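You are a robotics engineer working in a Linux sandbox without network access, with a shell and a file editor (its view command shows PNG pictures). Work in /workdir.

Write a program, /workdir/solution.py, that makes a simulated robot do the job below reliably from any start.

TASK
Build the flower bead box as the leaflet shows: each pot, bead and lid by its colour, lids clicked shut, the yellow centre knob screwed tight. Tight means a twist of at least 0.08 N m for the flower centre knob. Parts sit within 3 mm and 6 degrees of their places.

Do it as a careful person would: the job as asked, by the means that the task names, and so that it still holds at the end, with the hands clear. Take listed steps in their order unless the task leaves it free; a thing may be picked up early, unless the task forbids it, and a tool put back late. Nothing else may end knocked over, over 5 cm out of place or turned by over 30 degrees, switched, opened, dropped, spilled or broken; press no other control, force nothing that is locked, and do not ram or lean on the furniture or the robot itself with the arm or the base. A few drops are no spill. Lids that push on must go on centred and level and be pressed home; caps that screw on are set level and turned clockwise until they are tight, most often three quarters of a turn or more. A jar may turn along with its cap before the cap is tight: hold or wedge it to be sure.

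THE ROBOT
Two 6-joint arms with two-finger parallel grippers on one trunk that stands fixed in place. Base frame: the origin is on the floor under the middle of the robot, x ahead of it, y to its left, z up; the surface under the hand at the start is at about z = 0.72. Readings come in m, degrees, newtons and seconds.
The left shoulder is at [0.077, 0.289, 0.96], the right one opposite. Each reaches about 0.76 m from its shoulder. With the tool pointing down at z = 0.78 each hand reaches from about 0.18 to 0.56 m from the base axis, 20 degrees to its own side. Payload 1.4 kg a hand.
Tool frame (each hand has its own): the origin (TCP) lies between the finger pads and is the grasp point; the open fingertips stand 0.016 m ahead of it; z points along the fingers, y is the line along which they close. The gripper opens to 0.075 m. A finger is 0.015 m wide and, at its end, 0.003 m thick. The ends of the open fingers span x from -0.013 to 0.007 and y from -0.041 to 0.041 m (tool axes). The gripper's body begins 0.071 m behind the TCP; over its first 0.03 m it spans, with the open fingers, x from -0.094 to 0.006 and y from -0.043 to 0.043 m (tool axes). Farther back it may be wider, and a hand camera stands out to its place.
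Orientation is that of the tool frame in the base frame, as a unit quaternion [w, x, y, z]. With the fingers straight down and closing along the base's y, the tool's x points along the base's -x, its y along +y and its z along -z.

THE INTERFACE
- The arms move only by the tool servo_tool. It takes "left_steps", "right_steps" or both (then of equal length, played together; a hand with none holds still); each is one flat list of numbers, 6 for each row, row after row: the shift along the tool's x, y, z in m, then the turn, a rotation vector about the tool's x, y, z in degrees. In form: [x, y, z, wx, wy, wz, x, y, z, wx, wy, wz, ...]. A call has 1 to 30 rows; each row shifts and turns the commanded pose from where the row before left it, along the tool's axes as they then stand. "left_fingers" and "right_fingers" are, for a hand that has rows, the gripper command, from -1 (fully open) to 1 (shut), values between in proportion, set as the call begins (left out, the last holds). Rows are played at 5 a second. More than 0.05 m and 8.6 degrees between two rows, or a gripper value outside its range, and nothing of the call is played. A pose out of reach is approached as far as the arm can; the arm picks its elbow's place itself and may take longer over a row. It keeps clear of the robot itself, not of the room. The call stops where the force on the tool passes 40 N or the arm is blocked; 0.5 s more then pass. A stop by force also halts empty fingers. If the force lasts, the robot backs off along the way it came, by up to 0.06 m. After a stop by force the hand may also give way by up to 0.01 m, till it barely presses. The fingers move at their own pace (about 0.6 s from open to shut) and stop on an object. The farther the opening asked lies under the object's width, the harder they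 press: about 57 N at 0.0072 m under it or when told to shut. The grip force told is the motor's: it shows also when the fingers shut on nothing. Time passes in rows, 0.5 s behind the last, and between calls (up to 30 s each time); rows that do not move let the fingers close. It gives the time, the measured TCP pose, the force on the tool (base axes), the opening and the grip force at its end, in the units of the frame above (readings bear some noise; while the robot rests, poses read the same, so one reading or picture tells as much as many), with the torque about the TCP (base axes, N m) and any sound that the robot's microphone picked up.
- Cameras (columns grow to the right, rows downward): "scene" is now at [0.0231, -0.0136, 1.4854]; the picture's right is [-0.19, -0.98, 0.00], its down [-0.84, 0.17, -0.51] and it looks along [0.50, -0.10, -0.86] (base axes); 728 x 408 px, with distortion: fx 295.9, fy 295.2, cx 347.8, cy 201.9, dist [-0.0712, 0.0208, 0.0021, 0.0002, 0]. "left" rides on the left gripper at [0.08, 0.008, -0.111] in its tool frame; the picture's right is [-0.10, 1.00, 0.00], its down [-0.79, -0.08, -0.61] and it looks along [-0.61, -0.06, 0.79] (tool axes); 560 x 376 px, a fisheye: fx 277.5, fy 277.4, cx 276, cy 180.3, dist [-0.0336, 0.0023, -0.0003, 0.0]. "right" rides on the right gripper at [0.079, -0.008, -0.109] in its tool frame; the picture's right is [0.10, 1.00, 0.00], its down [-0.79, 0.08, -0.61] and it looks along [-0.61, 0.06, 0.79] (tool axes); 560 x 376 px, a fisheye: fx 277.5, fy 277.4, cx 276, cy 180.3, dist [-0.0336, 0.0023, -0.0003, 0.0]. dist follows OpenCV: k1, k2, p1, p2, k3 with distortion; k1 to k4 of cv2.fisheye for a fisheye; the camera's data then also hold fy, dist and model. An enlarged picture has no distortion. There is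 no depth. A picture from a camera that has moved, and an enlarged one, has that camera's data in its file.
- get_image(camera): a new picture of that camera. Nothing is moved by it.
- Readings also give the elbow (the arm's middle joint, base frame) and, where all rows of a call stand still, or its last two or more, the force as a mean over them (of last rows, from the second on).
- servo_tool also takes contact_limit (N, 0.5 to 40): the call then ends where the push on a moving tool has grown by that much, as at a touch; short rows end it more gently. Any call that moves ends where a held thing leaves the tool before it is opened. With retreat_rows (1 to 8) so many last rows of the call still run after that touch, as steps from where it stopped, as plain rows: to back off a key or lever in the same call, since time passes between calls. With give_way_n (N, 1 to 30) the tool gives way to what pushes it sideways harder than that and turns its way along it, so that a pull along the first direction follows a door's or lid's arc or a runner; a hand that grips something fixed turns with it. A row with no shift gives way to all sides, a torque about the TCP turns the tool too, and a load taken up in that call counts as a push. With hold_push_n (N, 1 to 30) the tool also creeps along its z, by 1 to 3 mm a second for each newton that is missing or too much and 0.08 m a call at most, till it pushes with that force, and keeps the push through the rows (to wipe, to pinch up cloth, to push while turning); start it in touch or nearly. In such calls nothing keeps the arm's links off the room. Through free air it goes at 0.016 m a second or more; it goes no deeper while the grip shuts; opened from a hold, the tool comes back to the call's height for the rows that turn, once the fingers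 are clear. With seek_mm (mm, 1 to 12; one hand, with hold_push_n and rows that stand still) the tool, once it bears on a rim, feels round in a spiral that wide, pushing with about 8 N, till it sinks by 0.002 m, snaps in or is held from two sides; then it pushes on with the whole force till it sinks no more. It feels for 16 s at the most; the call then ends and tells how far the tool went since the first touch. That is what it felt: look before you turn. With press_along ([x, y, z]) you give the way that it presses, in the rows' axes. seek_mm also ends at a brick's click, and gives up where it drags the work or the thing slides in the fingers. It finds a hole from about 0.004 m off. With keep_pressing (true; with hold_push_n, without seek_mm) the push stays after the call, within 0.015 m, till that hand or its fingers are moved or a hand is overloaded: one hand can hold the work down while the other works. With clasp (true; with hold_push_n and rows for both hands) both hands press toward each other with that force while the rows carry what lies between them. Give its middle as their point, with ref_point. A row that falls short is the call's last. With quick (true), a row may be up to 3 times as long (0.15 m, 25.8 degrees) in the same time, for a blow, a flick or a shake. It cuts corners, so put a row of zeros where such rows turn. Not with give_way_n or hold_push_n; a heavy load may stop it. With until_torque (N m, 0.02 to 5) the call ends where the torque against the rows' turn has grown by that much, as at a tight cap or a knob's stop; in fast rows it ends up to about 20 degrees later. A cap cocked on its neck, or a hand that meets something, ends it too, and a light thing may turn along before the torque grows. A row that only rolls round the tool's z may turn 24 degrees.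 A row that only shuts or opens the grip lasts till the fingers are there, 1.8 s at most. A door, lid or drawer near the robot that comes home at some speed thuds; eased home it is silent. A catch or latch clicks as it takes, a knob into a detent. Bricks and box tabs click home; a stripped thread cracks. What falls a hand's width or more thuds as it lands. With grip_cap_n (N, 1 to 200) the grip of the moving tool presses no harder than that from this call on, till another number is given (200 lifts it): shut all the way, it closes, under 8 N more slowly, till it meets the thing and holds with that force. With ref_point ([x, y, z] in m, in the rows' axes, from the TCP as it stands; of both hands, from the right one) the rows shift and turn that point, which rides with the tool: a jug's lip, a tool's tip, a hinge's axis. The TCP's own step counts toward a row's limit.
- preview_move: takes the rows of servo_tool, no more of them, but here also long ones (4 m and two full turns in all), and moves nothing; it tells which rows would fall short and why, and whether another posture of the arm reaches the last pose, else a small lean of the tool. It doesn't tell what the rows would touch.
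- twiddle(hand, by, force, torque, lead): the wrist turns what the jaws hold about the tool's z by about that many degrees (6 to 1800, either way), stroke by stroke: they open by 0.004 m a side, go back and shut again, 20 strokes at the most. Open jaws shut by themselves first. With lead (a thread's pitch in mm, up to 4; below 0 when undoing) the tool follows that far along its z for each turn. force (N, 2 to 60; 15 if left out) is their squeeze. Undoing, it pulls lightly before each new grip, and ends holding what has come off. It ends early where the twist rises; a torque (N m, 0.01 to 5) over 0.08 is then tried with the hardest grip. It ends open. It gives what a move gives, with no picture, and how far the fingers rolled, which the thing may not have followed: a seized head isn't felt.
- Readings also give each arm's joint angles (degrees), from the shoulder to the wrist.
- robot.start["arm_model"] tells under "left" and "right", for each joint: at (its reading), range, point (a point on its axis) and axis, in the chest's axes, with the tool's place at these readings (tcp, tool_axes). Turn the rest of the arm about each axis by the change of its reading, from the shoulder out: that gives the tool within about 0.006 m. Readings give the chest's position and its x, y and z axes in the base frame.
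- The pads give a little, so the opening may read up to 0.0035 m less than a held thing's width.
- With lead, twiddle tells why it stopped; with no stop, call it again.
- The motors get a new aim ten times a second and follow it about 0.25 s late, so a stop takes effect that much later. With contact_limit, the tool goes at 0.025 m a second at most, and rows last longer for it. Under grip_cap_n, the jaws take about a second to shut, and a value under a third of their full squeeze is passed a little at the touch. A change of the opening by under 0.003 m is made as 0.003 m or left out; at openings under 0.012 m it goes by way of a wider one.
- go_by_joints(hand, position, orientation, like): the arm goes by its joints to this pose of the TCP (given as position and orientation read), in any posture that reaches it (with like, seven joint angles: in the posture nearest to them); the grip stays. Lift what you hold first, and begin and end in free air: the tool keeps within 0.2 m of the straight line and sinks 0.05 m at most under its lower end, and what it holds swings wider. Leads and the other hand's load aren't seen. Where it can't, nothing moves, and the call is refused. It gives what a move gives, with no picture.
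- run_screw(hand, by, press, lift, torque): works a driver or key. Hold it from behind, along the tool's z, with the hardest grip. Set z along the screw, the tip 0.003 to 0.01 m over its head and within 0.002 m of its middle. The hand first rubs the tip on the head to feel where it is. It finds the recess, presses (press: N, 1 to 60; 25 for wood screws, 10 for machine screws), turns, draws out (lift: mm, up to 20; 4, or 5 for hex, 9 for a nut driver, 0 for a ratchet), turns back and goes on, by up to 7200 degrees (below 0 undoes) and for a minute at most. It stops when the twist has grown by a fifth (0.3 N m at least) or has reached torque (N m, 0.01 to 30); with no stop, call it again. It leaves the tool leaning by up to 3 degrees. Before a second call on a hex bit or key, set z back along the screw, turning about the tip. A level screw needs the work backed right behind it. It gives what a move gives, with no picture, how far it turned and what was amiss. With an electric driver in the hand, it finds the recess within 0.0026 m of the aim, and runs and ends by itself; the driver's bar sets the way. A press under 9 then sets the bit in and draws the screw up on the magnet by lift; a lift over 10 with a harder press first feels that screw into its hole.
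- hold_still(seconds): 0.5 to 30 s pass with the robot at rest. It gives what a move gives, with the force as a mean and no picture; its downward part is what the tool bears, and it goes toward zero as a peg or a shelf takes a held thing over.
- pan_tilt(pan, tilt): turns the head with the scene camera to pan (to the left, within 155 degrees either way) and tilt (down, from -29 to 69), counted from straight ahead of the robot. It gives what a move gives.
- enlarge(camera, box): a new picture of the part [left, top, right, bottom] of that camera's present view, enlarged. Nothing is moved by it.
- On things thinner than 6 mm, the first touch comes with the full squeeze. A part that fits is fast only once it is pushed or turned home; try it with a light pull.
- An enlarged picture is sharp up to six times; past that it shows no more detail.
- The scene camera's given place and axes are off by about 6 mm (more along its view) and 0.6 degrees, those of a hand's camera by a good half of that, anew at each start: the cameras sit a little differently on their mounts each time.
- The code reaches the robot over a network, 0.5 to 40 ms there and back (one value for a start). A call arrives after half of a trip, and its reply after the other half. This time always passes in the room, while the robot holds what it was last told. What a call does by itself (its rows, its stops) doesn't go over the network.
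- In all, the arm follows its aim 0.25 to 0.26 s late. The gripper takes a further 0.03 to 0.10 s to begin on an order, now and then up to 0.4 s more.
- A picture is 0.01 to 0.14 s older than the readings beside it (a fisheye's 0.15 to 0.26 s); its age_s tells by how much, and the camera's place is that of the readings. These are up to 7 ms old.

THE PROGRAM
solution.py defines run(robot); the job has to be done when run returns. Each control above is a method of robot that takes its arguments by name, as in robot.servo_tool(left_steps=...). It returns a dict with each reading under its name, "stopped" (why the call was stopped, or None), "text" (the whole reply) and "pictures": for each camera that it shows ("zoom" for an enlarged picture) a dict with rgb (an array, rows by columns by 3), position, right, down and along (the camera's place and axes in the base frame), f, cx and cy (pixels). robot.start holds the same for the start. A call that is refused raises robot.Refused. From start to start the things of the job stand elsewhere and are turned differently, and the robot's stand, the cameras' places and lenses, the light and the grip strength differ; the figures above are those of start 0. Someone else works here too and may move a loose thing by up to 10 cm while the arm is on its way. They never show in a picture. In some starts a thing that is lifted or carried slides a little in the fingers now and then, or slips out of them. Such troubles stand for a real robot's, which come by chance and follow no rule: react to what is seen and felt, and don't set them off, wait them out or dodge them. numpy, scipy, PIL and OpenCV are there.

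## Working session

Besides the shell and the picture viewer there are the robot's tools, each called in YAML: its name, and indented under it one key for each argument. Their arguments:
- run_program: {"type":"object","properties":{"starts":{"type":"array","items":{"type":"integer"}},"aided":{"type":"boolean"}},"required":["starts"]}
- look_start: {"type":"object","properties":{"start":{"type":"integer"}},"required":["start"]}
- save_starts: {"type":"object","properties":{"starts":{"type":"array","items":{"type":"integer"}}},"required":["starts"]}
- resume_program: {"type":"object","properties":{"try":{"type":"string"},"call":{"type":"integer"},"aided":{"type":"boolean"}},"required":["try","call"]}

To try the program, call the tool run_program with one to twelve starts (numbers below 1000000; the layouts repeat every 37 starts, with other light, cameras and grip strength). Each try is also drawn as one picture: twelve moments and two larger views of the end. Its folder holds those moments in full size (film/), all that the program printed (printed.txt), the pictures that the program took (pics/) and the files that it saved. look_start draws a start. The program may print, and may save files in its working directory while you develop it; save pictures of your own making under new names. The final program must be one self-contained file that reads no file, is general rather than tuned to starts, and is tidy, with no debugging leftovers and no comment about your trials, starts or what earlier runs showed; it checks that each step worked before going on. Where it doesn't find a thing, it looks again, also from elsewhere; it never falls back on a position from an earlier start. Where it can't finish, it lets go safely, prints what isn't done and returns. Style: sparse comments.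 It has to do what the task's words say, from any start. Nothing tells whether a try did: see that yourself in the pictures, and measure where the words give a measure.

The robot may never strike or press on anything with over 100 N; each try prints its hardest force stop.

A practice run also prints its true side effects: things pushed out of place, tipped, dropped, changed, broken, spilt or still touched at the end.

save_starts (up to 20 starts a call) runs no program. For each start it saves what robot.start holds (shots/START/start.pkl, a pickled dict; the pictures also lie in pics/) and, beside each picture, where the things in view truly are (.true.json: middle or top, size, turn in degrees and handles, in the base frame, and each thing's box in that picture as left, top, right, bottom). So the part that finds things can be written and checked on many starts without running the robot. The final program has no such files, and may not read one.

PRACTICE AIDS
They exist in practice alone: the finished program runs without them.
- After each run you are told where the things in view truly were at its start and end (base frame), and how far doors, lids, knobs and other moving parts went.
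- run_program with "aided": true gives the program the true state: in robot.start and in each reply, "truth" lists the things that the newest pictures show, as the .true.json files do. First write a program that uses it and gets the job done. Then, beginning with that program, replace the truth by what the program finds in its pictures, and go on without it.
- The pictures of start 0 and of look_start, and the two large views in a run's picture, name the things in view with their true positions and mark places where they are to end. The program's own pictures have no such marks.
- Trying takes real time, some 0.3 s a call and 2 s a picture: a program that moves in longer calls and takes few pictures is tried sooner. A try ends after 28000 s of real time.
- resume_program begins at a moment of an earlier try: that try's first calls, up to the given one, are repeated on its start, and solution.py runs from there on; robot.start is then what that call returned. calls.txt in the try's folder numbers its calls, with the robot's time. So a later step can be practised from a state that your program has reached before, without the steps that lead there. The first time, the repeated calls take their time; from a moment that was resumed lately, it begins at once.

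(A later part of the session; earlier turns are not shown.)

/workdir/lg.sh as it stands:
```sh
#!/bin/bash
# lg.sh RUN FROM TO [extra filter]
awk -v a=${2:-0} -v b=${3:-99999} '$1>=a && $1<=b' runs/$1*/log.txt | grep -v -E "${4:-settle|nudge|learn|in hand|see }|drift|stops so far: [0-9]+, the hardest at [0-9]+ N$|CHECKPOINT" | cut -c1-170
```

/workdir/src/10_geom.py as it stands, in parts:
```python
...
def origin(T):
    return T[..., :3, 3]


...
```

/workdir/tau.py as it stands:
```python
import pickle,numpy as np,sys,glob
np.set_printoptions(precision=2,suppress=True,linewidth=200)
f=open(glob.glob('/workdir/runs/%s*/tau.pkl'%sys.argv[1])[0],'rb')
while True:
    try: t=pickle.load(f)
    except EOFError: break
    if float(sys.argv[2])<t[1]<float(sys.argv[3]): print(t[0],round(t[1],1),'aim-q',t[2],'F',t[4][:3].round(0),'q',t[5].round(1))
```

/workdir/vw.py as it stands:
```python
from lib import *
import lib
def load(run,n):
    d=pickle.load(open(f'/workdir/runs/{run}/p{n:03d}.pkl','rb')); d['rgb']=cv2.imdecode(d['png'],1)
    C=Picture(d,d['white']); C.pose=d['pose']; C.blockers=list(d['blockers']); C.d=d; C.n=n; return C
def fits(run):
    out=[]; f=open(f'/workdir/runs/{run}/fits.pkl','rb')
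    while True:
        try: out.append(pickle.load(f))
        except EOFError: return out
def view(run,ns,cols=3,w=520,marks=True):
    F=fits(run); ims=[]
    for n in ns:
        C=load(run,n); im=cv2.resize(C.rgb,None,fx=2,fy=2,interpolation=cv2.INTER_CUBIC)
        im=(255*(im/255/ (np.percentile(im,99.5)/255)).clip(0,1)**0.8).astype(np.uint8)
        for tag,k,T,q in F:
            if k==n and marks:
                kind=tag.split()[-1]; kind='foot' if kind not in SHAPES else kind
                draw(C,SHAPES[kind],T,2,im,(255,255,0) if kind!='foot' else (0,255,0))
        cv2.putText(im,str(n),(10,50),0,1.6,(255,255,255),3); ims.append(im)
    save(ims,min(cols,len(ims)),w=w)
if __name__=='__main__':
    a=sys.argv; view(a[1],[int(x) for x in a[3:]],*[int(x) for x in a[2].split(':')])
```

View /workdir/runs/021_start6/film.png

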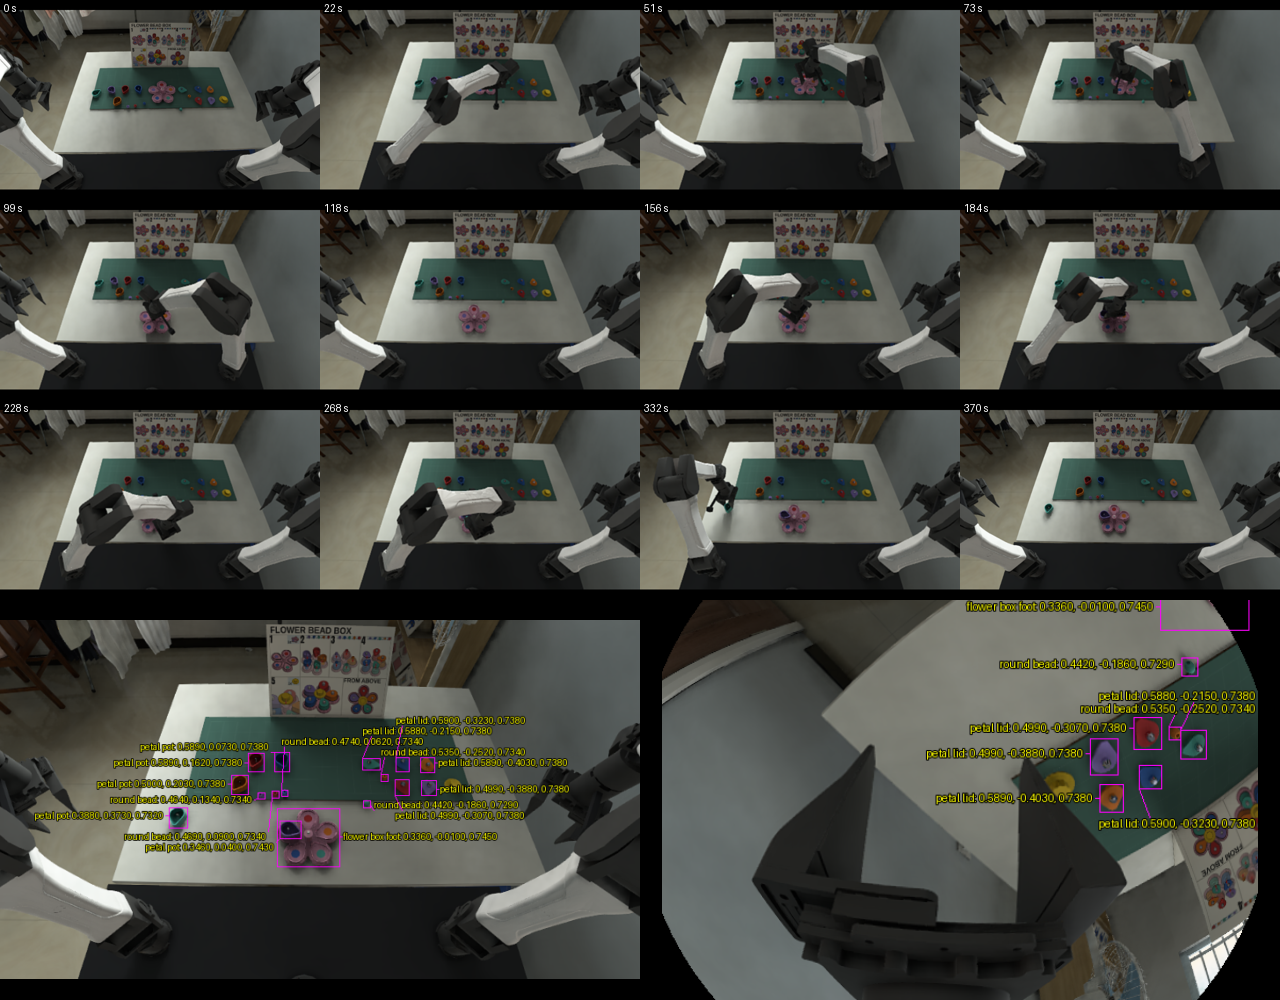

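```bash
cd /workdir && ./lg.sh 021_start7 0 34 "settle|nudge|see .* (pot|lid|knob)"; echo; ./lg.sh 021_start7 316 446 "settle|nudge|in hand|see (foot|fitted|.* pot|.* lid)"; echo; ./lg.sh 021_start16 380 420 "nudge|see (fitted|.* pot|.* lid)"; echo; ./lg.sh 021_start15 74 229 "settle|nudge|see (fitted|.* pot|.* lid|.* knob)"
```

```text
0 STEP finding the parts real 0 cpu 1
7   see foot p5 q 0.902 [522.7 -82.4 722.4] yaw 0.6 tilt 0.6
14 fingertips left 1.0 [-0.0012  0.0015 -0.0016]
18   see calibration p9 q 0.506 [560.1 -71.5 720.5] yaw -3.6 tilt 4.6
25   see calibration p10 q 0.737 [560.3 -71.8 729.2] yaw 1.8 tilt 2.5
25   learn left 1 [  3.    0.7   0.8  -1.7   2.7   3.4 -25.8   5.8  -0.7   0.   -0.1  -0.1] last [ 0.   0.   0.1  0.3 -0.1  0. ]
33   see calibration p11 q 0.925 [527.5 -82.6 711. ] yaw 3.1 tilt 2.4
33   learn left 2 [  1.8  -1.    3.2  -3.8  -0.2  -1.6 -30.8   9.6   0.9   0.2  -1.2   0.1] last [ 1.2  0.5 -5.9 -0.4  0.4 -0.3]
33 TROUBLE no clear way for the left arm

316 FITTED teal pot 0.989 [-0.37 -0.34  0.17] [-0.   0.1 -0.2]
316 STEP the red bead real 536 cpu 52
316 route red bead 1.861 left grip 15.0 0.0 [ 0.3563 -0.0077  0.7422] -1.818 True
320   see red bead p70 q 0.854 [358.8 220.8 724.6] yaw -0.0 tilt 0.9
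327   see red bead p71 q 0.844 [358.3 218.9 725. ] yaw -0.0 tilt 0.7
334   see held red bead p72 q 0.884 [358.7 218.6 745. ] yaw -0.0 tilt 1.2
338   see held red bead p73 q 0.895 [358.1  -7.6 788.6] yaw -2.6 tilt 2.3
346   see held red bead p74 q 0.837 [355.1  -8.1 765.3] yaw -2.2 tilt 1.1
346   miss [ 1.7555  0.4561 -1.0716] [-0.8  0.1  0.1]
349   see held red bead p75 q 0.897 [358.1  -7.3 762.5] yaw -2.1 tilt 1.6
349   miss [-0.7167  0.0736  1.5884] [ 0.1 -1.3  0.1]
360   see held red bead p76 q 0.942 [356.5  -9.  758.4] yaw -1.9 tilt 1.6
360   sunk [-0.1778 -0.667  15.2999] by arm [ 0.7602 -1.3753 13.2395]
364   see held red bead p77 q 0.907 [357.7  -7.9 782.6] yaw -1.8 tilt 1.2
372   see held red bead p78 q 0.862 [358.4  -6.8 764. ] yaw -2.0 tilt 0.9
372   miss [-1.4372 -1.363   0.3563] [-0.6  0.1 -0.3]
375   see held red bead p79 q 0.884 [357.4  -7.9 764. ] yaw -2.3 tilt 1.1
375   miss [0.2396 0.2573 0.1137] [-0.1 -0.8  0.2]
386   see held red bead p80 q 0.953 [355.6  -8.5 758.1] yaw -2.1 tilt 1.4
386   sunk [-1.3564  0.1723 15.3136] by arm [-0.2162  0.1177 12.8931]
390   see held red bead p81 q 0.895 [356.9  -7.7 781.5] yaw -1.9 tilt 1.3
395   see held red bead p82 q 0.909 [358.2  -6.  762.8] yaw -1.9 tilt 1.7
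395   miss [-1.0223 -1.154   0.9257] [ 0.6 -1.5  0.1]
405   see held red bead p83 q 0.872 [354.9  -7.8 764.4] yaw -1.9 tilt 2.3
405   miss [ 1.8953  0.2116 -0.4618] [-1.5  1.7  0. ]
408   see held red bead p84 q 0.907 [358.2  -6.6 762.3] yaw -1.9 tilt 1.7
408   miss [-1.999  -1.0924  1.818 ] [ 0.9 -1.3  0. ]
418   see held red bead p85 q 0.895 [355.8  -7.8 764.1] yaw -1.8 tilt 1.0
418   miss [0.6762 0.1805 0.0959] [-0.7 -0.2 -0.1]
430   see held red bead p86 q 0.872 [354.3  -7.9 755.9] yaw -2.0 tilt 1.8
430   sunk [-2.4162  0.0324 13.2866] by arm [-0.7021  0.1341 10.903 ]
434 FITTED red bead 0.885 [-1.89  0.03  3.53] [-0.  -0.3 -0. ]
437 FITTED red bead 0.917 [-1.09  0.83  3.1 ] [-0.3  0.1  0. ]
441 FITTED red bead 0.958 [-1.08 -0.03  3.78] [-0.2  0.4 -0. ]
441 TROUBLE the red bead does not sit in its place
446   see yellow knob p90 q 0.877 [ 456.2 -493.8  726.2] yaw 8.1 tilt 0.2
446   see yellow knob p93 q 0.853 [ 456.  -493.8  726.2] yaw 8.0 tilt 0.2
446 TROUBLE no way to bring the red bead
446   see yellow knob p96 q 0.877 [ 456.2 -493.8  726.2] yaw 8.1 tilt 0.2
446   see yellow knob p99 q 0.844 [ 456.  -493.8  726.2] yaw 7.9 tilt 0.2
446 TROUBLE no way to bring the red bead
446   see yellow knob p102 q 0.881 [ 456.2 -493.8  726.2] yaw 8.1 tilt 0.2
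446   see yellow knob p105 q 0.844 [ 456.  -493.8  726.2] yaw 7.9 tilt 0.2
446 TROUBLE no way to bring the red bead
446   see yellow knob p108 q 0.881 [ 456.2 -493.8  726.2] yaw 8.1 tilt 0.2
446   see yellow knob p111 q 0.844 [ 456.  -493.8  726.2] yaw 7.9 tilt 0.2
446 TROUBLE no way to bring the red bead
446 END real 782 cpu 68

380   see foot p66 q 0.865 [424.2   4.4 725.8] yaw -143.1 tilt 0.4
380 FITTED teal bead 0.906 [-0.58  0.36  2.44] [-0.5 -0.1  0. ]
380 STEP the orange bead real 652 cpu 55
380 route orange bead 1.862 right grip 120.0 0.0 [0.3756 0.0379 0.7483] -170.112 True
392   see orange bead p67 q 0.917 [ 293.8 -166.3  728.5] yaw 0.0 tilt 1.2
394     settle [ 4.6  3.6  1.4  0.3 -0.8  0.3]
395     settle [-2.1 -1.9 -1.6 -1.   0.9  0.3]
397     settle [ 2.   2.2  1.   0.2 -0.5  0.5]
398     settle [-0.  -2.2  0.6 -0.8 -0.1 -0.3]
398   see orange bead p68 q 0.969 [ 293.1 -166.3  728.2] yaw -0.0 tilt 1.2
398     settle [-0.8 -2.2 -3.7 -0.8 -0.1 -0.3]
399     settle [ 1.2  1.5  3.   0.1 -0.5  0.1]
400     settle [-1.2 -1.5 -1.  -0.6  0.2  0.2]
401     settle [ 1.4  1.5  2.9  0.1 -0.5  0. ]
402     settle [-0.2 -0.4  0.1 -0.4 -0.1  0. ]
407   see held orange bead p69 q 0.7 [ 290.1 -167.6  743.7] yaw 160.0 tilt 60.7
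407   in hand moved [ 0.3103  1.6215 -2.9244] [-84.5  11.9 139.7] gap 17.9
416   see held orange bead p70 q 0.9 [371.9  40.8 788.2] yaw 76.9 tilt 90.3
416   in hand moved [-0.2724  2.8451  0.6472] [ 86.   57.8 -83.8] gap 17.9
416   see foot p70 q 0.804 [426.6   3.9 727.5] yaw -143.2 tilt 0.2
416 TROUBLE out of reach
419 TROUBLE no room for the orange bead
419 TROUBLE no room for the orange bead
419 TROUBLE no room for the orange bead
419 TROUBLE no room for the orange bead
419 END real 708 cpu 56

74   see calibration p18 q 0.885 [515.1  24.7 727.1] yaw 0.7 tilt 0.1
74   learn right 4 [ 0.7 -0.2  0.4 -1.7  0.1 -2.  -5.6 -1.7 -0.1 -0.1 -0.2 -0.1] last [-0.6  0.1  1.   0.2  0.2  0.3]
74 STEP the foot real 148 cpu 29
74 route teal bead 0.211 right grip 0.0 0.0 [ 0.37   -0.135   0.7282] 0.0 True
79   see teal bead p19 q 0.987 [357.2 -65.3 724.5] yaw -161.2 tilt 91.5
79 route teal bead 1.584 right grip 0.0 0.0 [ 0.37   -0.135   0.7296] 0.0 True
82   see teal bead p20 q 0.961 [355.4 -62.9 725.1] yaw -161.0 tilt 91.4
87   see teal bead p21 q 0.825 [356.4 -63.5 726.2] yaw -161.1 tilt 91.7
94   see held teal bead p22 q 0.836 [351.4 -66.4 743.2] yaw -152.1 tilt 92.1
94   in hand moved [-1.6926  0.3085 -0.9274] [-0.3 -0.6  0. ] gap 17.0
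98   see held teal bead p23 q 0.851 [ 368.7 -133.8  760.1] yaw -143.8 tilt 90.9
98   in hand moved [-0.1651 -0.6457  0.2356] [ 0.2 -0.   0. ] gap 17.0
109   down -2.569
113 route pink foot 3.264 left grip 315.0 24.0 [0.303 0.    0.72 ] 0.0 True
123   see pink foot p24 q 0.888 [515.7  22.1 725.8] yaw -0.6 tilt 0.2
123   learn left 5 [  0.    0.    0.   -2.4  -0.4  -1.  -12.9   6.8   0.6   0.3   0.1  -0. ] last [-0.2 -1.2 -0.1 -0.3  0.4 -0.5]
130   see pink foot p25 q 0.898 [516.9  24.1 726.3] yaw -1.0 tilt 0.2
138   see held pink foot p26 q 0.916 [511.8  27.6 729.2] yaw -1.1 tilt 1.3
138   in hand moved [0.1245 0.3117 0.1354] [-0.  -0.1  0. ] gap 23.0
141    REPLY stopped in row 7 (left hand): the held thing left the tool; the commanded pose is now the measured one
141 TROUBLE stopped in row 7 (left hand): the held thing left the tool; the commanded pose is now the measured one
148   see foot p31 q 0.897 [500.6  33.1 723.8] yaw -0.3 tilt 0.5
148 route pink foot 2.883 left grip 330.0 24.0 [0.303 0.    0.72 ] -72.0 True
155   see pink foot p33 q 0.893 [501.5  32.6 725.9] yaw -1.3 tilt 0.2
155   learn left 6 [  0.    0.    0.   -2.4  -0.4  -0.8 -13.4   7.    0.6   0.3   0.2  -0. ] last [ 0.   0.  -0.1 -0.6 -0.5  0. ]
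161   see pink foot p34 q 0.913 [500.6  32.3 726. ] yaw -1.3 tilt 0.1
167   see held pink foot p35 q 0.907 [495.9  36.  728.4] yaw -1.3 tilt 1.0
167   in hand moved [-0.1662 -0.1883  0.0364] [-0.1 -0.2 -0.1] gap 23.3
172   see held pink foot p36 q 0.881 [298.7  12.  740.9] yaw -71.2 tilt 2.7
172   in hand moved [-0.3541  0.1688  0.1025] [-0.  0. -0.] gap 23.3
182   down 0.142
192   see foot p38 q 0.856 [303.9   2.1 718.3] yaw -70.8 tilt 0.2
201   see calibration p43 q 0.871 [302.8  -0.7 720.7] yaw -69.6 tilt 0.3
201   learn right 5 [ 0.4 -0.4  0.5 -1.7  0.2 -2.  -6.8  1.7 -0.9 -0.1 -0.2 -0. ] last [ 0.   0.   0.6  0.3 -0.7  0. ]
205   see calibration p44 q 0.834 [303.2  -2.4 721.7] yaw -70.2 tilt 0.3
205   learn right 6 [ 0.2 -0.5  0.8 -2.   0.3 -1.7 -7.9  4.2 -0.6 -0.2 -0.2 -0.2] last [ 0.  -1.8  1.7  1.   0.5 -0.6]
210   see calibration p45 q 0.864 [303.8   0.2 719.6] yaw -70.6 tilt 0.3
210   learn right 7 [ 0.2 -0.4  0.8 -2.   0.3 -1.6 -7.9  4.5 -0.4 -0.1 -0.3 -0.2] last [ 0.4 -0.2 -0.3  0.3 -0.7 -0.7]
220   see calibration p46 q 0.849 [302.    2.4 720.7] yaw -71.9 tilt 0.2
220   learn left 7 [ -0.1  -0.1   0.1  -2.3  -0.3  -0.7 -13.2   5.7   0.1   0.3   0.1  -0.1] last [0.  0.  0.7 0.4 0.4 0. ]
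225   see calibration p47 q 0.843 [301.4   4.2 721.3] yaw -71.8 tilt 0.4
225   learn left 8 [ -0.3  -0.2   0.3  -2.5  -0.3  -0.7 -13.7   3.9  -0.1   0.2   0.1  -0.2] last [-0.7  1.2  1.3  1.3 -0.4 -0.3]
229   see calibration p48 q 0.905 [303.7   3.4 720.3] yaw -71.4 tilt 0.3
229   learn left 9 [ -0.3  -0.2   0.3  -2.5  -0.2  -0.6 -14.1   3.7  -0.3   0.2   0.1  -0.2] last [ 1.2  0.6  0.3  0.9  0.5 -0.1]
229 STEP the blue pot real 371 cpu 41
229 route blue pot 4.696 left grip -27.0 12.0 [0.3213 0.0596 0.7311] 72.657 True
```

```bash
cd /workdir && python3 - <<'EOF'
from vw import *
for n in (68,69,70):
    d=load('021_start16',n).d; print(n,[(t['centre'],t['tilt']) for t in d['truth'] or [] if 'bead' in t['name'] and t['centre'][1]<0.06])
last=None
for n in range(7,60):
    try: d=load('021_start6',n).d
    except: break
    b=[(t['centre'],t['yaw']) for t in d.get('truth') or [] if 'bead' in t['name'] and 0.02<t['centre'][1]<0.07]
    if b and b!=last: print('s6',n,b,origin(d['tool'])); last=b
EOF
./lg.sh 021_start6 73 125 "settle|nudge|see (fitted|.* pot|.* lid|.* knob)"; python3 vw.py 021_start16 4:480 67 68 69 70
```

```text
68 [([0.295, -0.153, 0.728], 0)]
69 [([0.293, -0.156, 0.746], 1)]
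70 [([0.372, 0.052, 0.787], 61)]
s6 7 [([0.485, 0.035, 0.734], -90.0)] [0.2914 0.1312 0.9038]
s6 22 [([0.474, 0.062, 0.734], 135.0)] [ 0.3197 -0.0125  0.777 ]
73   see calibration p18 q 0.9 [570.6 -75.5 727. ] yaw 0.4 tilt 0.2
73   learn right 4 [ -0.4   0.7  -1.7  -2.6  -3.6  -0.7 -16.4  -7.1  -0.2  -0.2  -0.1  -0.1] last [-0.8  1.1  0.7 -0.1  0.5  0.4]
73 STEP the foot real 156 cpu 32
73 route pink foot 6.081 right grip 30.0 24.0 [0.335 0.    0.72 ] 0.0 True
77   see pink foot p19 q 0.87 [571.9 -77.9 726. ] yaw 0.6 tilt 0.1
77   learn right 5 [ -0.4   0.7  -1.7  -2.6  -3.5  -0.2 -16.2  -6.9  -0.   -0.   -0.1  -0.1] last [ 0.2 -0.6  0.  -0.4 -0.3 -0.2]
87   see pink foot p20 q 0.897 [571.4 -76.3 725.7] yaw 0.1 tilt 0.1
94   see held pink foot p21 q 0.878 [570.7 -76.4 726.2] yaw 0.2 tilt 0.1
94   in hand moved [-0.2321  0.2322 -0.3903] [-0.  -0.1  0.1] gap 23.5
99   see held pink foot p22 q 0.792 [321.1 -11.5 737.9] yaw 0.7 tilt 3.6
99   in hand moved [-0.0216  0.3123  0.0162] [ 0.  -0.1 -0. ] gap 23.5
109   down -0.917
118   see foot p24 q 0.853 [330.9  -6.4 718.8] yaw 0.6 tilt 0.2
118   see foot p25 q 0.86 [331.2  -6.6 719.3] yaw 0.1 tilt 0.2
```

View /workdir/m.png

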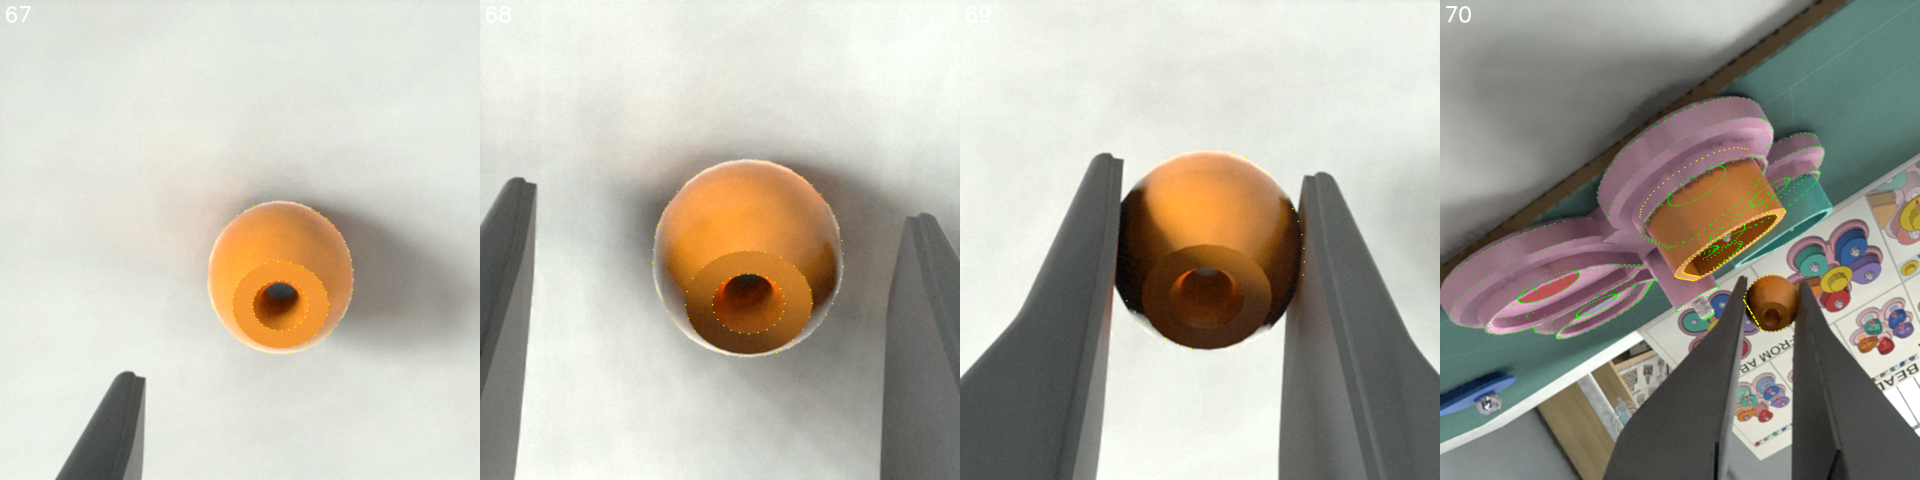

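```bash
cd /workdir && python3 tau.py 021_start6 86 112; echo; python3 tau.py 021_start15 160 186;  python3 - <<'EOF'
from vw import *
last=None
for n in range(7,40):
    try: d=load('021_start9',n).d
    except: break
    b=[(t['centre'],t['yaw']) for t in d.get('truth') or [] if 'pot' in t['name'] and -0.09<t['centre'][1]<0.1]
    if b and b!=last: print('s9',n,b,origin(d['tool'])); last=b
EOF
./lg.sh 021_start9 86 130 "settle|nudge|see .* tilt 0.[012]$"
```

```text
right 86.6 aim-q [-0.04  0.06 -0.09  0.04 -0.02  0.14] F [ 0.  1. -1.] q [23.7 68.1 47.5 44.1 91.3 -6.4]
right 88.2 aim-q [ 0.02  0.2  -0.17  0.36 -0.09  0.18] F [4. 2. 0.] q [23.7 68.5 47.7 43.3 91.2 -6.4]
right 89.3 aim-q [-0.01 -0.07  0.32  0.05  0.05  0.21] F [-3. -2.  0.] q [23.7 68.7 47.4 43.4 91.  -6.4]
right 90.4 aim-q [-0.03  0.03 -0.32  0.46  0.   -0.01] F [2. 2. 1.] q [23.7 68.7 47.7 43.3 91.1 -6.2]
right 92.0 aim-q [-0.01  0.11 -0.46  0.52 -0.   -0.  ] F [ 4.  2. -0.] q [23.7 68.6 47.8 43.2 91.1 -6.2]
right 94.1 aim-q [-0.   -1.81 -1.23  2.78 -0.02 -0.01] F [ 0.  0. -4.] q [23.7 68.8 47.1 43.9 91.1 -6.2]
right 98.9 aim-q [ 0.11 -1.11 -0.66 -1.8   1.04  0.59] F [-1. -2. -3.] q [ 48.2  33.7 110.3  20.4  99.9  16. ]
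right 101.2 aim-q [ 0.11 -0.35 -0.26 -2.67  0.86  0.36] F [-1. -2. -0.] q [ 48.1  36.1 110.9  17.2 100.   16.2]
right 102.4 aim-q [ 0.05 -0.02 -0.08 -1.51  0.16  0.04] F [-0. -1. -1.] q [ 48.   36.1 111.   16.2 100.3  16.4]
right 103.5 aim-q [ 0.07 -0.04 -0.22 -1.58  0.11  0.09] F [ 1.  1. -2.] q [ 48.   36.1 111.2  15.3 100.4  16.4]
right 104.7 aim-q [-0.04 -0.11 -0.27 -1.16  0.    0.  ] F [ 1.  1. -3.] q [ 48.   36.1 111.5  14.6 100.4  16.5]
right 105.8 aim-q [ 0.04 -0.21 -0.23 -1.1   0.03 -0.02] F [1. 2. 0.] q [ 48.   36.1 111.7  14.2 100.4  16.5]
right 106.9 aim-q [-0.09 -0.33 -0.02 -1.33  0.16 -0.03] F [ 1. -0. -1.] q [ 48.3  36.1 111.7  14.1 100.7  16.6]
right 108.1 aim-q [ 0.05 -0.09 -0.03 -1.46  0.31  0.09] F [-0. -2.  2.] q [ 48.2  36.4 111.8  13.8 100.7  16.5]
right 109.2 aim-q [-0.04 -0.07 -0.02 -1.46  0.23 -0.02] F [ 1. -1.  0.] q [ 48.3  36.4 111.8  13.8 100.7  16.6]
right 109.9 aim-q [ 0.01 -0.03  0.03 -0.09  0.03  0.06] F [-1. -2. -0.] q [ 48.3  36.4 111.8  13.9 100.7  16.5]

left 160.7 aim-q [ 0.    0.25 -0.01  0.   -0.06 -0.09] F [-3.  2.  0.] q [31.  55.7 71.4 31.3 90.   0.8]
left 162.1 aim-q [ 0.17  0.08  0.01  0.23  0.14 -0.01] F [-3.  1. -0.] q [30.8 56.3 71.4 30.7 89.6  0.8]
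left 163.2 aim-q [ 0.08  0.14 -0.09  0.25  0.06 -0.01] F [-0.  0.  0.] q [31.1 56.3 71.5 30.7 90.3  0.8]
left 164.6 aim-q [ 0.08  0.13 -0.08  0.26  0.06 -0.07] F [-1. -1.  0.] q [31.1 56.3 71.5 30.7 90.3  0.8]
left 166.7 aim-q [ 0.05 -1.89 -0.87  1.46 -0.    0.05] F [-1.  0. -5.] q [31.  56.  71.1 32.6 90.3  0.8]
left 172.4 aim-q [ 0.17 -1.1  -0.28 -1.01 -1.07 -0.41] F [ 0.  1. -4.] q [ 46.4  33.8 107.9  29.2  72.2 -51.7]
left 174.8 aim-q [ 0.21 -0.23 -0.54 -1.4  -0.46  0.  ] F [-2.  2. -1.] q [ 46.4  36.1 109.3  25.2  71.6 -52. ]
left 176.0 aim-q [-0.   -0.03  0.03 -0.47 -0.75 -0.06] F [ 0.  1. -1.] q [ 46.4  36.1 109.3  23.3  71.5 -52.1]
left 177.2 aim-q [ 0.06 -0.   -0.01 -0.48 -0.56 -0.12] F [ 1.  0. -1.] q [ 46.4  36.1 109.3  23.3  71.3 -52. ]
left 178.3 aim-q [ 0.   -0.02  0.   -0.28 -0.48  0.15] F [-1.  1. -2.] q [ 46.4  36.1 109.3  23.1  71.1 -52.3]
left 179.4 aim-q [-0.02 -0.05  0.02 -0.61 -0.39  0.03] F [-1.  2.  0.] q [ 46.4  36.7 109.3  23.   71.  -52.2]
left 180.6 aim-q [ 0.05  0.45 -0.   -1.01 -0.33  0.06] F [-4.  3.  2.] q [ 46.3  36.7 109.3  23.   71.  -52.2]
left 181.7 aim-q [-0.1   0.44 -0.   -1.01 -0.44 -0.01] F [-2.  2.  3.] q [ 46.4  36.7 109.3  23.   71.  -52.2]
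left 182.5 aim-q [-0.02  0.02 -0.01 -0.01 -0.02 -0.01] F [-1.  1.  2.] q [ 46.5  36.7 109.3  23.   71.  -52.2]
s9 7 [([0.457, 0.015, 0.738], 46.0)] [0.2909 0.1317 0.9021]
s9 22 [([0.55, 0.034, 0.738], 52.0)] [0.4457 0.0204 0.7544]
s9 31 [([0.547, 0.036, 0.746], 52.0)] [0.5329 0.0419 0.7634]
s9 32 [([0.257, 0.001, 0.761], -29.0)] [0.2555 0.0092 0.7778]
s9 33 [([0.253, -0.003, 0.732], -30.0)] [ 0.3793 -0.0193  0.7999]
86   learn right 6 [-0.4 -0.2  0.7  1.  -0.7  0.6  2.7 -0.2  0.1 -0.   0.1 -0. ] last [-0.5  1.4 -0.   0.4  0.2  0.7]
86 STEP the foot real 173 cpu 33
86 route blue pot 0.801 left grip 180.0 12.0 [0.25 0.   0.72] 90.0 True
97   learn left 5 [ 0.3 -0.3  0.7 -0.8  0.5  1.7 -5.   1.   0.1  0.   0.2 -0.1] last [ 0.   0.  -0.5  0.1 -0.2  0. ]
103   see blue pot p22 q 0.258 [442.2   9.8 721.3] yaw 125.2 tilt 12.2
103 TROUBLE the blue pot is not where it was
112   see foot p27 q 0.896 [ 465.7 -130.9  725.3] yaw 0.2 tilt 0.3
112 route blue pot 3.45 left grip 180.0 24.0 [0.25 0.   0.72] 60.0 True
120   learn left 6 [ 0.2 -0.3  0.7 -0.8  0.5  1.8 -6.7 -0.1  0.   0.   0.2 -0.1] last [ 0.   0.  -0.5 -0.2 -0.3  0. ]
```

```bash
cd /workdir && ./lg.sh 021_start9 280 1100 "settle|nudge|learn|in hand|see " | awk '!/  turn/ || $1>1000' | cut -c1-130
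```

```text
280 STEP the red pot real 467 cpu 46
280 route red pot 5.369 left grip 0.0 24.0 [ 0.4756 -0.0286  0.7364] 0.235 True
311   miss [-0.2665 -1.3039 -0.0452] [-0.8 -0.2 -0.1]
315   miss [-0.2572 -0.6985 -0.569 ] [-0.7 -0.2 -0. ]
330   sunk [ 0.6591 -0.0688  4.5726] by arm [-0.8316 -0.2966  3.8218]
346   miss [-0.1768 -0.4801  0.3457] [-0.6  0.4 -0.2]
359   sunk [0.4866 0.3623 0.2366] by arm [-0.6494 -1.1601  0.6046]
363 FITTED red pot 0.934 [ 0.23  0.38 -0.1 ] [ 0.1 -0.1  0.4]
363 STEP the orange pot real 609 cpu 50
363 route orange pot 5.43 left grip 0.0 24.0 [ 0.4363 -0.0866  0.7374] -71.254 True
391   miss [-0.7371  0.3921 -0.53  ] [-0.3  0.3  0.1]
392   miss [ 0.1182 -0.0688 -0.3132] [-0.4  0.1 -0.1]
401   sunk [ 0.9     0.2503 -0.2509] by arm [0.0393 0.1151 0.3266]
405 FITTED orange pot 0.927 [-0.03  0.38  0.13] [0.2 0.1 0.3]
405 STEP the red bead real 683 cpu 51
405 route red bead 2.664 right grip 120.0 0.0 [ 0.476  -0.0306  0.7489] 16.059 True
442   miss [-1.765   1.6403 -1.0173] [-0.  -0.8 -0.1]
451   miss [1.516  1.3466 2.7101] [ 0.8 -0.1 -1. ]
460   miss [1.3466 1.2649 2.2101] [0.  0.8 0.2]
470   miss [0.3394 0.6556 0.2893] [0.3 0.2 0.1]
484   sunk [-0.867  -0.2522 14.8373] by arm [-1.5655 -0.0793 13.8097]
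488 FITTED red bead 0.99 [-0.2  -0.16  2.42] [ 0.6  1.  -0. ]
488 STEP the orange bead real 808 cpu 54
488 route orange bead 1.861 right grip 15.0 0.0 [ 0.4368 -0.0833  0.7495] -71.068 True
521   miss [-0.1743 -0.1707 -0.1826] [-0.6  0.1  0.2]
534   sunk [-1.2688 -1.5103 13.8295] by arm [-0.6239 -0.4623 11.378 ]
538 FITTED orange bead 0.927 [-1.14 -1.15  2.8 ] [-0.9  0.4 -0. ]
538 STEP the red lid real 882 cpu 56
538 route red lid 2.659 right grip 292.5 0.0 [ 0.4754 -0.0266  0.756 ] 0.518 True
572   miss [-0.9998 -1.2812  1.1828] [-0.3  0.3 -0.2]
581   miss [1.2039 0.5701 2.1516] [ 0.   0.4 -0.5]
591   miss [1.4016 0.655  1.5114] [ 0.2  0.3 -0.1]
596   miss [ 0.9938 -1.1326  0.4492] [ 0.1  0.7 -0. ]
605   miss [ 0.2032  0.6723 -2.7536] [-0.5  0.5 -0.9]
610   miss [0.4222 0.4489 0.9993] [-0.5  0.2 -0.1]
619   sunk [0.4369 0.5567 7.6089] by arm [ 0.8676 -1.2527  6.8981]
633   miss [-0.0871 -0.0048  0.4751] [ 0.   0.7 -0.5]
641   sunk [-0.2595 -0.0574  2.3701] by arm [-0.4527 -0.1781  2.4133]
642   press 10 [5.7, 2.6, 9.8] [-0.5682 -0.8982 -0.2943]
644   press 13 [1.1, -0.4, 12.5] [-1.2776 -1.0738 -1.094 ]
645   press 16 [3.0, 0.5, 15.4] [-1.1304 -1.2371 -2.0853]
646    REPLY heard: snap
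646   press 19 [0.6, 0.1, 18.0] [-1.5828 -1.2901 -3.4485]
651 FITTED red lid 0.98 [ 0.28 -0.45  0.51] [-0.9 -0.7  0.1]
651 STEP the orange lid real 1106 cpu 61
651 route orange lid 2.616 right grip 22.5 0.0 [ 0.4381 -0.0835  0.7559] -70.638 True
686   miss [-1.1574 -1.9746 -0.5428] [-0.2  0.5 -1.1]
693   miss [ 0.5698 -0.47    0.0751] [ 0.5  0.1 -0.5]
703   sunk [0.3517 0.9665 1.7472] by arm [0.0221 1.1148 2.0221]
705   press 10 [0.7, -0.4, 7.2] [1.2888 0.3574 0.1447]
706   press 13 [0.2, -0.2, 11.6] [ 1.2701  0.0276 -0.7622]
707   press 16 [4.8, 1.8, 16.6] [ 1.2969 -0.0567 -1.2572]
708   press 19 [2.5, 1.0, 19.2] [ 1.135  -0.3533 -1.8543]
709    REPLY heard: snap
709   press 22 [1.6, 1.2, 19.9] [ 1.5302 -0.2834 -3.5084]
714 FITTED orange lid 0.912 [ 0.71  1.62 -0.88] [ 0.6 -1.2 -2.1]
714 STEP the knob real 1216 cpu 63
714 route yellow knob 0.002 right grip 324.0 0.0 [ 0.4175 -0.0279  0.7679] 1.069 True
753   miss [-0.5317 -0.4185 -0.886 ] [-0.   0.8 -0. ]
759   sunk [ 0.8813 -0.8425  6.5643] by arm [-0.2552 -0.141   6.9555]
776 KNOB 0.921 [ 0.8133 -0.9747 47.1297] 0.415 1.242
801 KNOB 0.916 [ 0.7686 -0.9719 46.3765] 0.376 1.231
827 KNOB 0.91 [ 0.8006 -0.999  45.7368] 0.417 1.203
853 KNOB 0.906 [ 0.7292 -0.8767 45.0672] 0.597 1.209
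876 KNOB 0.906 [ 0.7581 -0.9152 44.4346] 0.468 1.166
900 KNOB 0.921 [ 0.6684 -0.8612 43.8453] 0.347 1.262
925 KNOB 0.895 [ 0.7255 -0.9058 43.2938] 0.351 1.332
953 KNOB 0.916 [ 0.6895 -0.8819 42.5929] 0.329 1.357
979 KNOB 0.915 [ 0.6941 -0.8593 41.9854] 0.356 1.32
1002   turn 36.0 0.68 0.05 [4.7, 3.3, 2.6]
1003   turn 49.0 0.67 0.05 [1.8, 0.7, 1.5]
1005   turn 63.0 0.67 0.05 [5.0, 1.4, 2.7]
1006   turn 77.0 0.6 0.03 [1.9, 0.1, 1.5]
1008   turn 91.0 0.79 0.07 [4.3, 3.1, 2.5]
1010   turn 106.0 0.95 0.06 [1.2, 0.6, 2.5]
1018 KNOB 0.922 [ 0.6918 -0.8421 41.3125] 0.347 1.267
1028   turn -58.0 1.09 0.05 [-1.3, -2.2, 1.5]
1029   turn -44.0 0.91 0.05 [2.6, 1.6, 1.5]
1031   turn -31.0 1.03 0.08 [-0.1, -0.8, 2.8]
1033   turn -17.0 0.93 0.06 [-1.1, -1.2, 2.4]
1034   turn -4.0 1.0 0.07 [1.1, 0.7, 1.9]
1036   turn 9.0 0.9 0.08 [4.7, 2.8, 3.0]
1038   turn 23.0 0.66 0.05 [2.7, 0.6, 2.9]
1040   turn 36.0 0.73 0.08 [6.3, 4.6, 3.4]
1041   turn 49.0 0.73 0.09 [2.5, 0.8, 3.0]
1043   turn 63.0 1.2 0.14 [2.6, 0.6, 2.0]
1045   turn 75.0 2.44 0.36 [3.8, 0.6, 2.8]
1048 FITTED yellow knob 0.902 [-0.68  0.45  0.35] [-0.   0.3 29.6]
1048 END real 2127 cpu 72
```

```bash
cd /workdir && ./lg.sh 021_start15 229 1100 "settle|nudge|learn|in hand|see " | awk '!/  turn/ || $1>985' | cut -c1-110; ./lg.sh 021_start9 560 612 "nudge|learn|in hand|see " | cut -c1-60 | paste - - | head -30
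```

```text
229 STEP the blue pot real 371 cpu 41
229 route blue pot 4.696 left grip -27.0 12.0 [0.3213 0.0596 0.7311] 72.657 True
268   miss [-0.4173  0.3776 -0.5529] [-0.  -0.  -0.1]
280   sunk [ 0.2847  0.2063 -0.2641] by arm [-0.1111  0.4475  0.1206]
284 FITTED blue pot 0.978 [ 0.09  0.33 -0.1 ] [-0.  -0.  -0.2]
284 STEP the teal pot real 449 cpu 42
284 route teal pot 3.499 left grip 153.0 12.0 [0.2536 0.0355 0.7305] 144.868 True
320   miss [ 0.2245 -0.8135  0.7385] [-1.1 -0.6 -0. ]
328   miss [-0.1721  0.6016 -0.325 ] [ 0.5  0.4 -0. ]
334   sunk [0.4155 0.1397 0.6032] by arm [-0.1994 -0.0204  0.4483]
337 FITTED teal pot 0.918 [0.09 0.37 0.23] [ 0.1 -0.1  0.1]
337 STEP the blue bead real 528 cpu 44
337 route blue bead 2.912 left grip 0.0 0.0 [0.3189 0.0576 0.7416] -137.329 True
342 route blue bead 6.989 left grip 180.0 35.0 [0.43   0.18   0.7361] 60.0 True
372   down 0.098
376 route blue bead 1.756 left grip 195.0 0.0 [0.3189 0.0576 0.7416] 72.672 True
403   miss [-0.2728 -1.7449 -1.0493] [ 0.7 -0.5  0.2]
412   miss [ 0.3191 -0.5177 -0.6072] [-0.4  0.2  0.1]
422   sunk [-0.3153 -0.2151 11.5286] by arm [ 0.269  -0.4459 11.2323]
426 FITTED blue bead 0.885 [ 0.58 -0.45  2.38] [-0.   0.8  0. ]
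426 STEP the teal bead real 665 cpu 47
426 route teal bead 1.862 right grip 315.0 0.0 [0.2528 0.0363 0.7429] 144.8 True
437 route teal bead 12.378 right grip 180.0 0.0 [ 0.355  -0.15    0.7296] 120.0 False
463   down 4.391
468 route teal bead 5.696 right grip 0.0 -30.0 [0.37   0.15   0.7301] 90.0 True
501   down 0.573
506 route teal bead 1.756 left grip 150.0 0.0 [0.2528 0.0363 0.7429] 144.8 True
545   miss [-0.8175 -1.0841  0.8864] [ 2.   2.7 -0.1]
555   miss [0.5188 0.086  0.7851] [-0.2  0.6 -0.5]
564   sunk [ 0.0738  0.1789 10.5809] by arm [ 0.1917 -0.5468 11.3422]
568 FITTED teal bead 0.927 [-0.07  0.36  0.92] [1.1 1.3 0. ]
568 STEP the blue lid real 851 cpu 52
568 route blue lid 2.871 right grip 247.5 0.0 [0.3168 0.0595 0.751 ] 73.325 True
606   miss [-1.5121  1.433  -0.1349] [1.2 0.8 1.9]
608   miss [ 0.7015  0.8054 -0.1454] [ 0.4  0.7 -0.1]
618   miss [-0.576   0.3911  0.7726] [-0.8  0.3  0.1]
628   sunk [-0.4148  0.2802  2.7096] by arm [ 0.4349 -1.1111  2.1851]
630   press 10 [0.6, 1.1, 10.1] [-2.5901 -0.8044 -0.9715]
631   press 13 [-2.2, -0.8, 13.0] [-2.9907 -0.669  -1.7595]
632   press 16 [0.1, 1.2, 15.5] [-3.0618 -0.5766 -2.3772]
633    REPLY heard: snap
633   press 19 [-0.4, 1.6, 19.1] [-3.5901 -0.9229 -3.5427]
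638 FITTED blue lid 0.969 [-1.37 -0.85 -0.79] [-1.4  1.2  0.6]
638 STEP the teal lid real 957 cpu 54
638 route teal lid 5.857 right grip 337.5 24.0 [0.253  0.0368 0.751 ] 144.74 True
677   miss [0.0391 0.1841 0.2721] [-0.8  0.2 -0.2]
683   sunk [ 0.8546 -0.3279  2.3664] by arm [0.1075 0.0893 2.4096]
684   press 10 [0.5, 0.8, 10.1] [0.0768 0.285  0.9869]
685   press 13 [1.5, 0.7, 14.1] [-0.027   0.5556  0.4924]
686    REPLY heard: snap
686   press 16 [2.8, 1.8, 16.9] [-0.3261  0.6472 -0.658 ]
691 FITTED teal lid 0.883 [-0.45 -0.01  1.87] [-0.7 -1.1  0.4]
696 FITTED teal lid 0.903 [ 1.09 -1.37 -0.34] [-1.1 -0.1  0.7]
696 STEP the knob real 1063 cpu 57
696 route yellow knob 0.0 right grip 36.0 0.0 [0.3011 0.0022 0.7634] 73.428 True
729   miss [ 0.0351  0.0691 -0.0704] [ 0.2  0.6 -0.1]
733   sunk [-0.1212  1.1528  6.7705] by arm [0.1551 0.1851 6.4911]
750 KNOB 0.892 [ 0.0811  1.102  47.9242] 1.267 -69.711
775 KNOB 0.868 [ 0.3158  0.6066 46.7289] 0.663 -70.271
802 KNOB 0.878 [ 0.3438  0.5481 46.0322] 0.603 -70.327
827 KNOB 0.893 [ 0.438   0.4539 45.3763] 0.414 -70.303
853 KNOB 0.907 [ 0.0239  0.9688 44.6706] 0.948 -70.158
876 KNOB 0.896 [ 0.3703  0.5101 44.0523] 0.705 -70.346
901 KNOB 0.861 [ 0.3364  0.6107 43.4156] 0.692 -70.302
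928 KNOB 0.897 [ 0.5241  0.4683 42.9182] 0.47 -70.3
951 KNOB 0.887 [ 0.454   0.638  42.3305] 0.608 -70.255
990 KNOB 0.887 [ 0.5011  0.4628 41.7295] 0.602 -70.273
1001   turn -76.0 0.96 0.12 [0.3, -0.5, 3.9]
1003   turn -62.0 1.24 0.08 [-0.1, -1.0, 4.8]
1005   turn -48.0 1.1 0.09 [-0.5, -2.1, 4.1]
1006   turn -34.0 1.03 0.05 [0.3, -0.1, 4.4]
1008   turn -21.0 1.26 0.07 [-2.5, -3.5, 3.2]
1010   turn -7.0 0.88 0.09 [-0.4, -2.4, 4.1]
1012   turn 6.0 1.03 0.1 [0.1, -1.0, 4.0]
1014   turn 20.0 0.96 0.11 [3.8, 2.2, 5.3]
1015   turn 33.0 1.04 0.06 [2.4, 1.4, 5.3]
1017   turn 47.0 0.95 0.08 [0.2, -0.2, 3.8]
1019   turn 61.0 1.28 0.23 [3.7, 1.2, 4.9]
1022 FITTED yellow knob 0.85 [-0.65 -0.21  0.03] [-0.2 -0.1 19.5]
1022 END real 1665 cpu 66
563     settle [ 2.5 -0.1 -9.2  0.1  0.2 -0.1]	564     settle [-1.9 -2.3 -5.1  0.   1.4 -0.1]
565     settle [ 0.7 -1.3 -2.4 -0.3  0.5 -0.1]	566     settle [ 0.9 -1.3 -1.3 -0.1  0.7 -0.1]
567     settle [ 3.3 -0.3  1.4 -0.4  0.1 -0.3]	568     settle [ 0.6  0.9  0.7 -0.5  0.9 -0. ]
570     settle [ 1.5  1.7  1.6 -0.2  0.   0. ]	571     settle [ 2.   1.1  1.1 -0.6  0.2 -0. ]
572     settle [-0.9 -0.9  0.9 -0.3  0.  -0. ]	572   miss [-0.9998 -1.2812  1.1828] [-0.3  0.3 -0.2]
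572     settle [-1.  -1.3  1.2 -0.3  0.3 -0.2]	573     settle [ 1.3  0.3  2.2  0.1 -0.1 -0.1]
574     settle [1.1 0.4 2.3 0.2 0.1 0.1]	576     settle [0.8 0.5 2.  0.2 0.2 0.1]
577     settle [ 1.4  0.7 -0.6  0.1  0.3  0. ]	578     settle [ 1.3  0.7 -0.4  0.1  0.3  0. ]
579     settle [ 1.1  0.5  3.2 -0.1  0.5  0.1]	580     settle [ 1.1  0.9  2.  -0.1  0.8  0.1]
581     settle [ 1.9  0.6  2.3  0.1  0.2 -0.3]	581   miss [1.2039 0.5701 2.1516] [ 0.   0.4 -0.5]
581     settle [ 1.2  0.6  2.2  0.   0.4 -0.5]	583     settle [ 0.8  0.1  2.2 -0.   0.4  0. ]
584     settle [ 0.9  0.2  2.   0.1  0.4 -0. ]	585     settle [ 1.   1.   3.2 -0.1  0.8 -0. ]
586     settle [ 2.   1.4  1.4  0.3 -0.1 -0. ]	587     settle [ 1.7  0.7  1.7  0.2 -0.  -0. ]
588     settle [1.2 0.4 1.5 0.1 0.3 0.1]	590     settle [ 1.   0.5  1.4  0.2  0.5 -0. ]
591     settle [ 1.5 -0.2  1.3  0.2  0.5 -0. ]	591   miss [1.4016 0.655  1.5114] [ 0.2  0.3 -0.1]
591     settle [ 1.4  0.7  1.5  0.2  0.3 -0.1]	592     settle [ 0.2 -0.5  0.3  0.   0.6  0.3]
593     settle [1.8 0.7 0.8 0.3 0.5 0.1]	594     settle [ 1.9 -0.5  0.3 -0.2  0.4  0. ]
596     settle [ 0.3  0.1  0.6  0.1  0.8 -0. ]	596   miss [ 0.9938 -1.1326  0.4492] [ 0.1  0.7 -0. ]
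596     settle [ 1.  -1.1  0.4  0.1  0.7 -0. ]	597     settle [ 1.8 -0.8  1.3 -0.2  0.4 -0.2]
598     settle [ 1.4  2.  -2.1 -0.4  0.6  0.1]	599     settle [ 1.5  0.8  1.2 -0.1 -0.6 -0.2]
601     settle [ 1.1  0.1  1.7 -0.3 -0.3  0.1]	602     settle [ 1.4 -0.1  2.  -0.3 -0.3 -0.1]
603     settle [ 0.8  0.3  1.8 -0.2 -0.2 -0. ]	604     settle [ 0.9  0.3  1.6 -0.2 -0.2 -0. ]
605     settle [ 0.9  0.6 -2.3 -0.3  0.2  0.1]	605   miss [ 0.2032  0.6723 -2.7536] [-0.5  0.5 -0.9]
605     settle [ 0.2  0.7 -2.8 -0.5  0.5 -0.9]	607     settle [ 1.1  0.7  1.  -0.4  0.1 -0.2]
608     settle [ 1.   0.2  0.8 -0.4  0.2  0.1]	609     settle [ 0.6  0.9  0.9 -0.2  0.3  0.1]
610     settle [ 0.2 -0.   0.5 -0.5  0.3 -0. ]	610   miss [0.4222 0.4489 0.9993] [-0.5  0.2 -0.1]
610     settle [ 0.4  0.4 -1.5 -0.5  0.2 -0.1]	612     settle [ 1.2 -0.1  0.5 -0.6  0.  -0.1]
```

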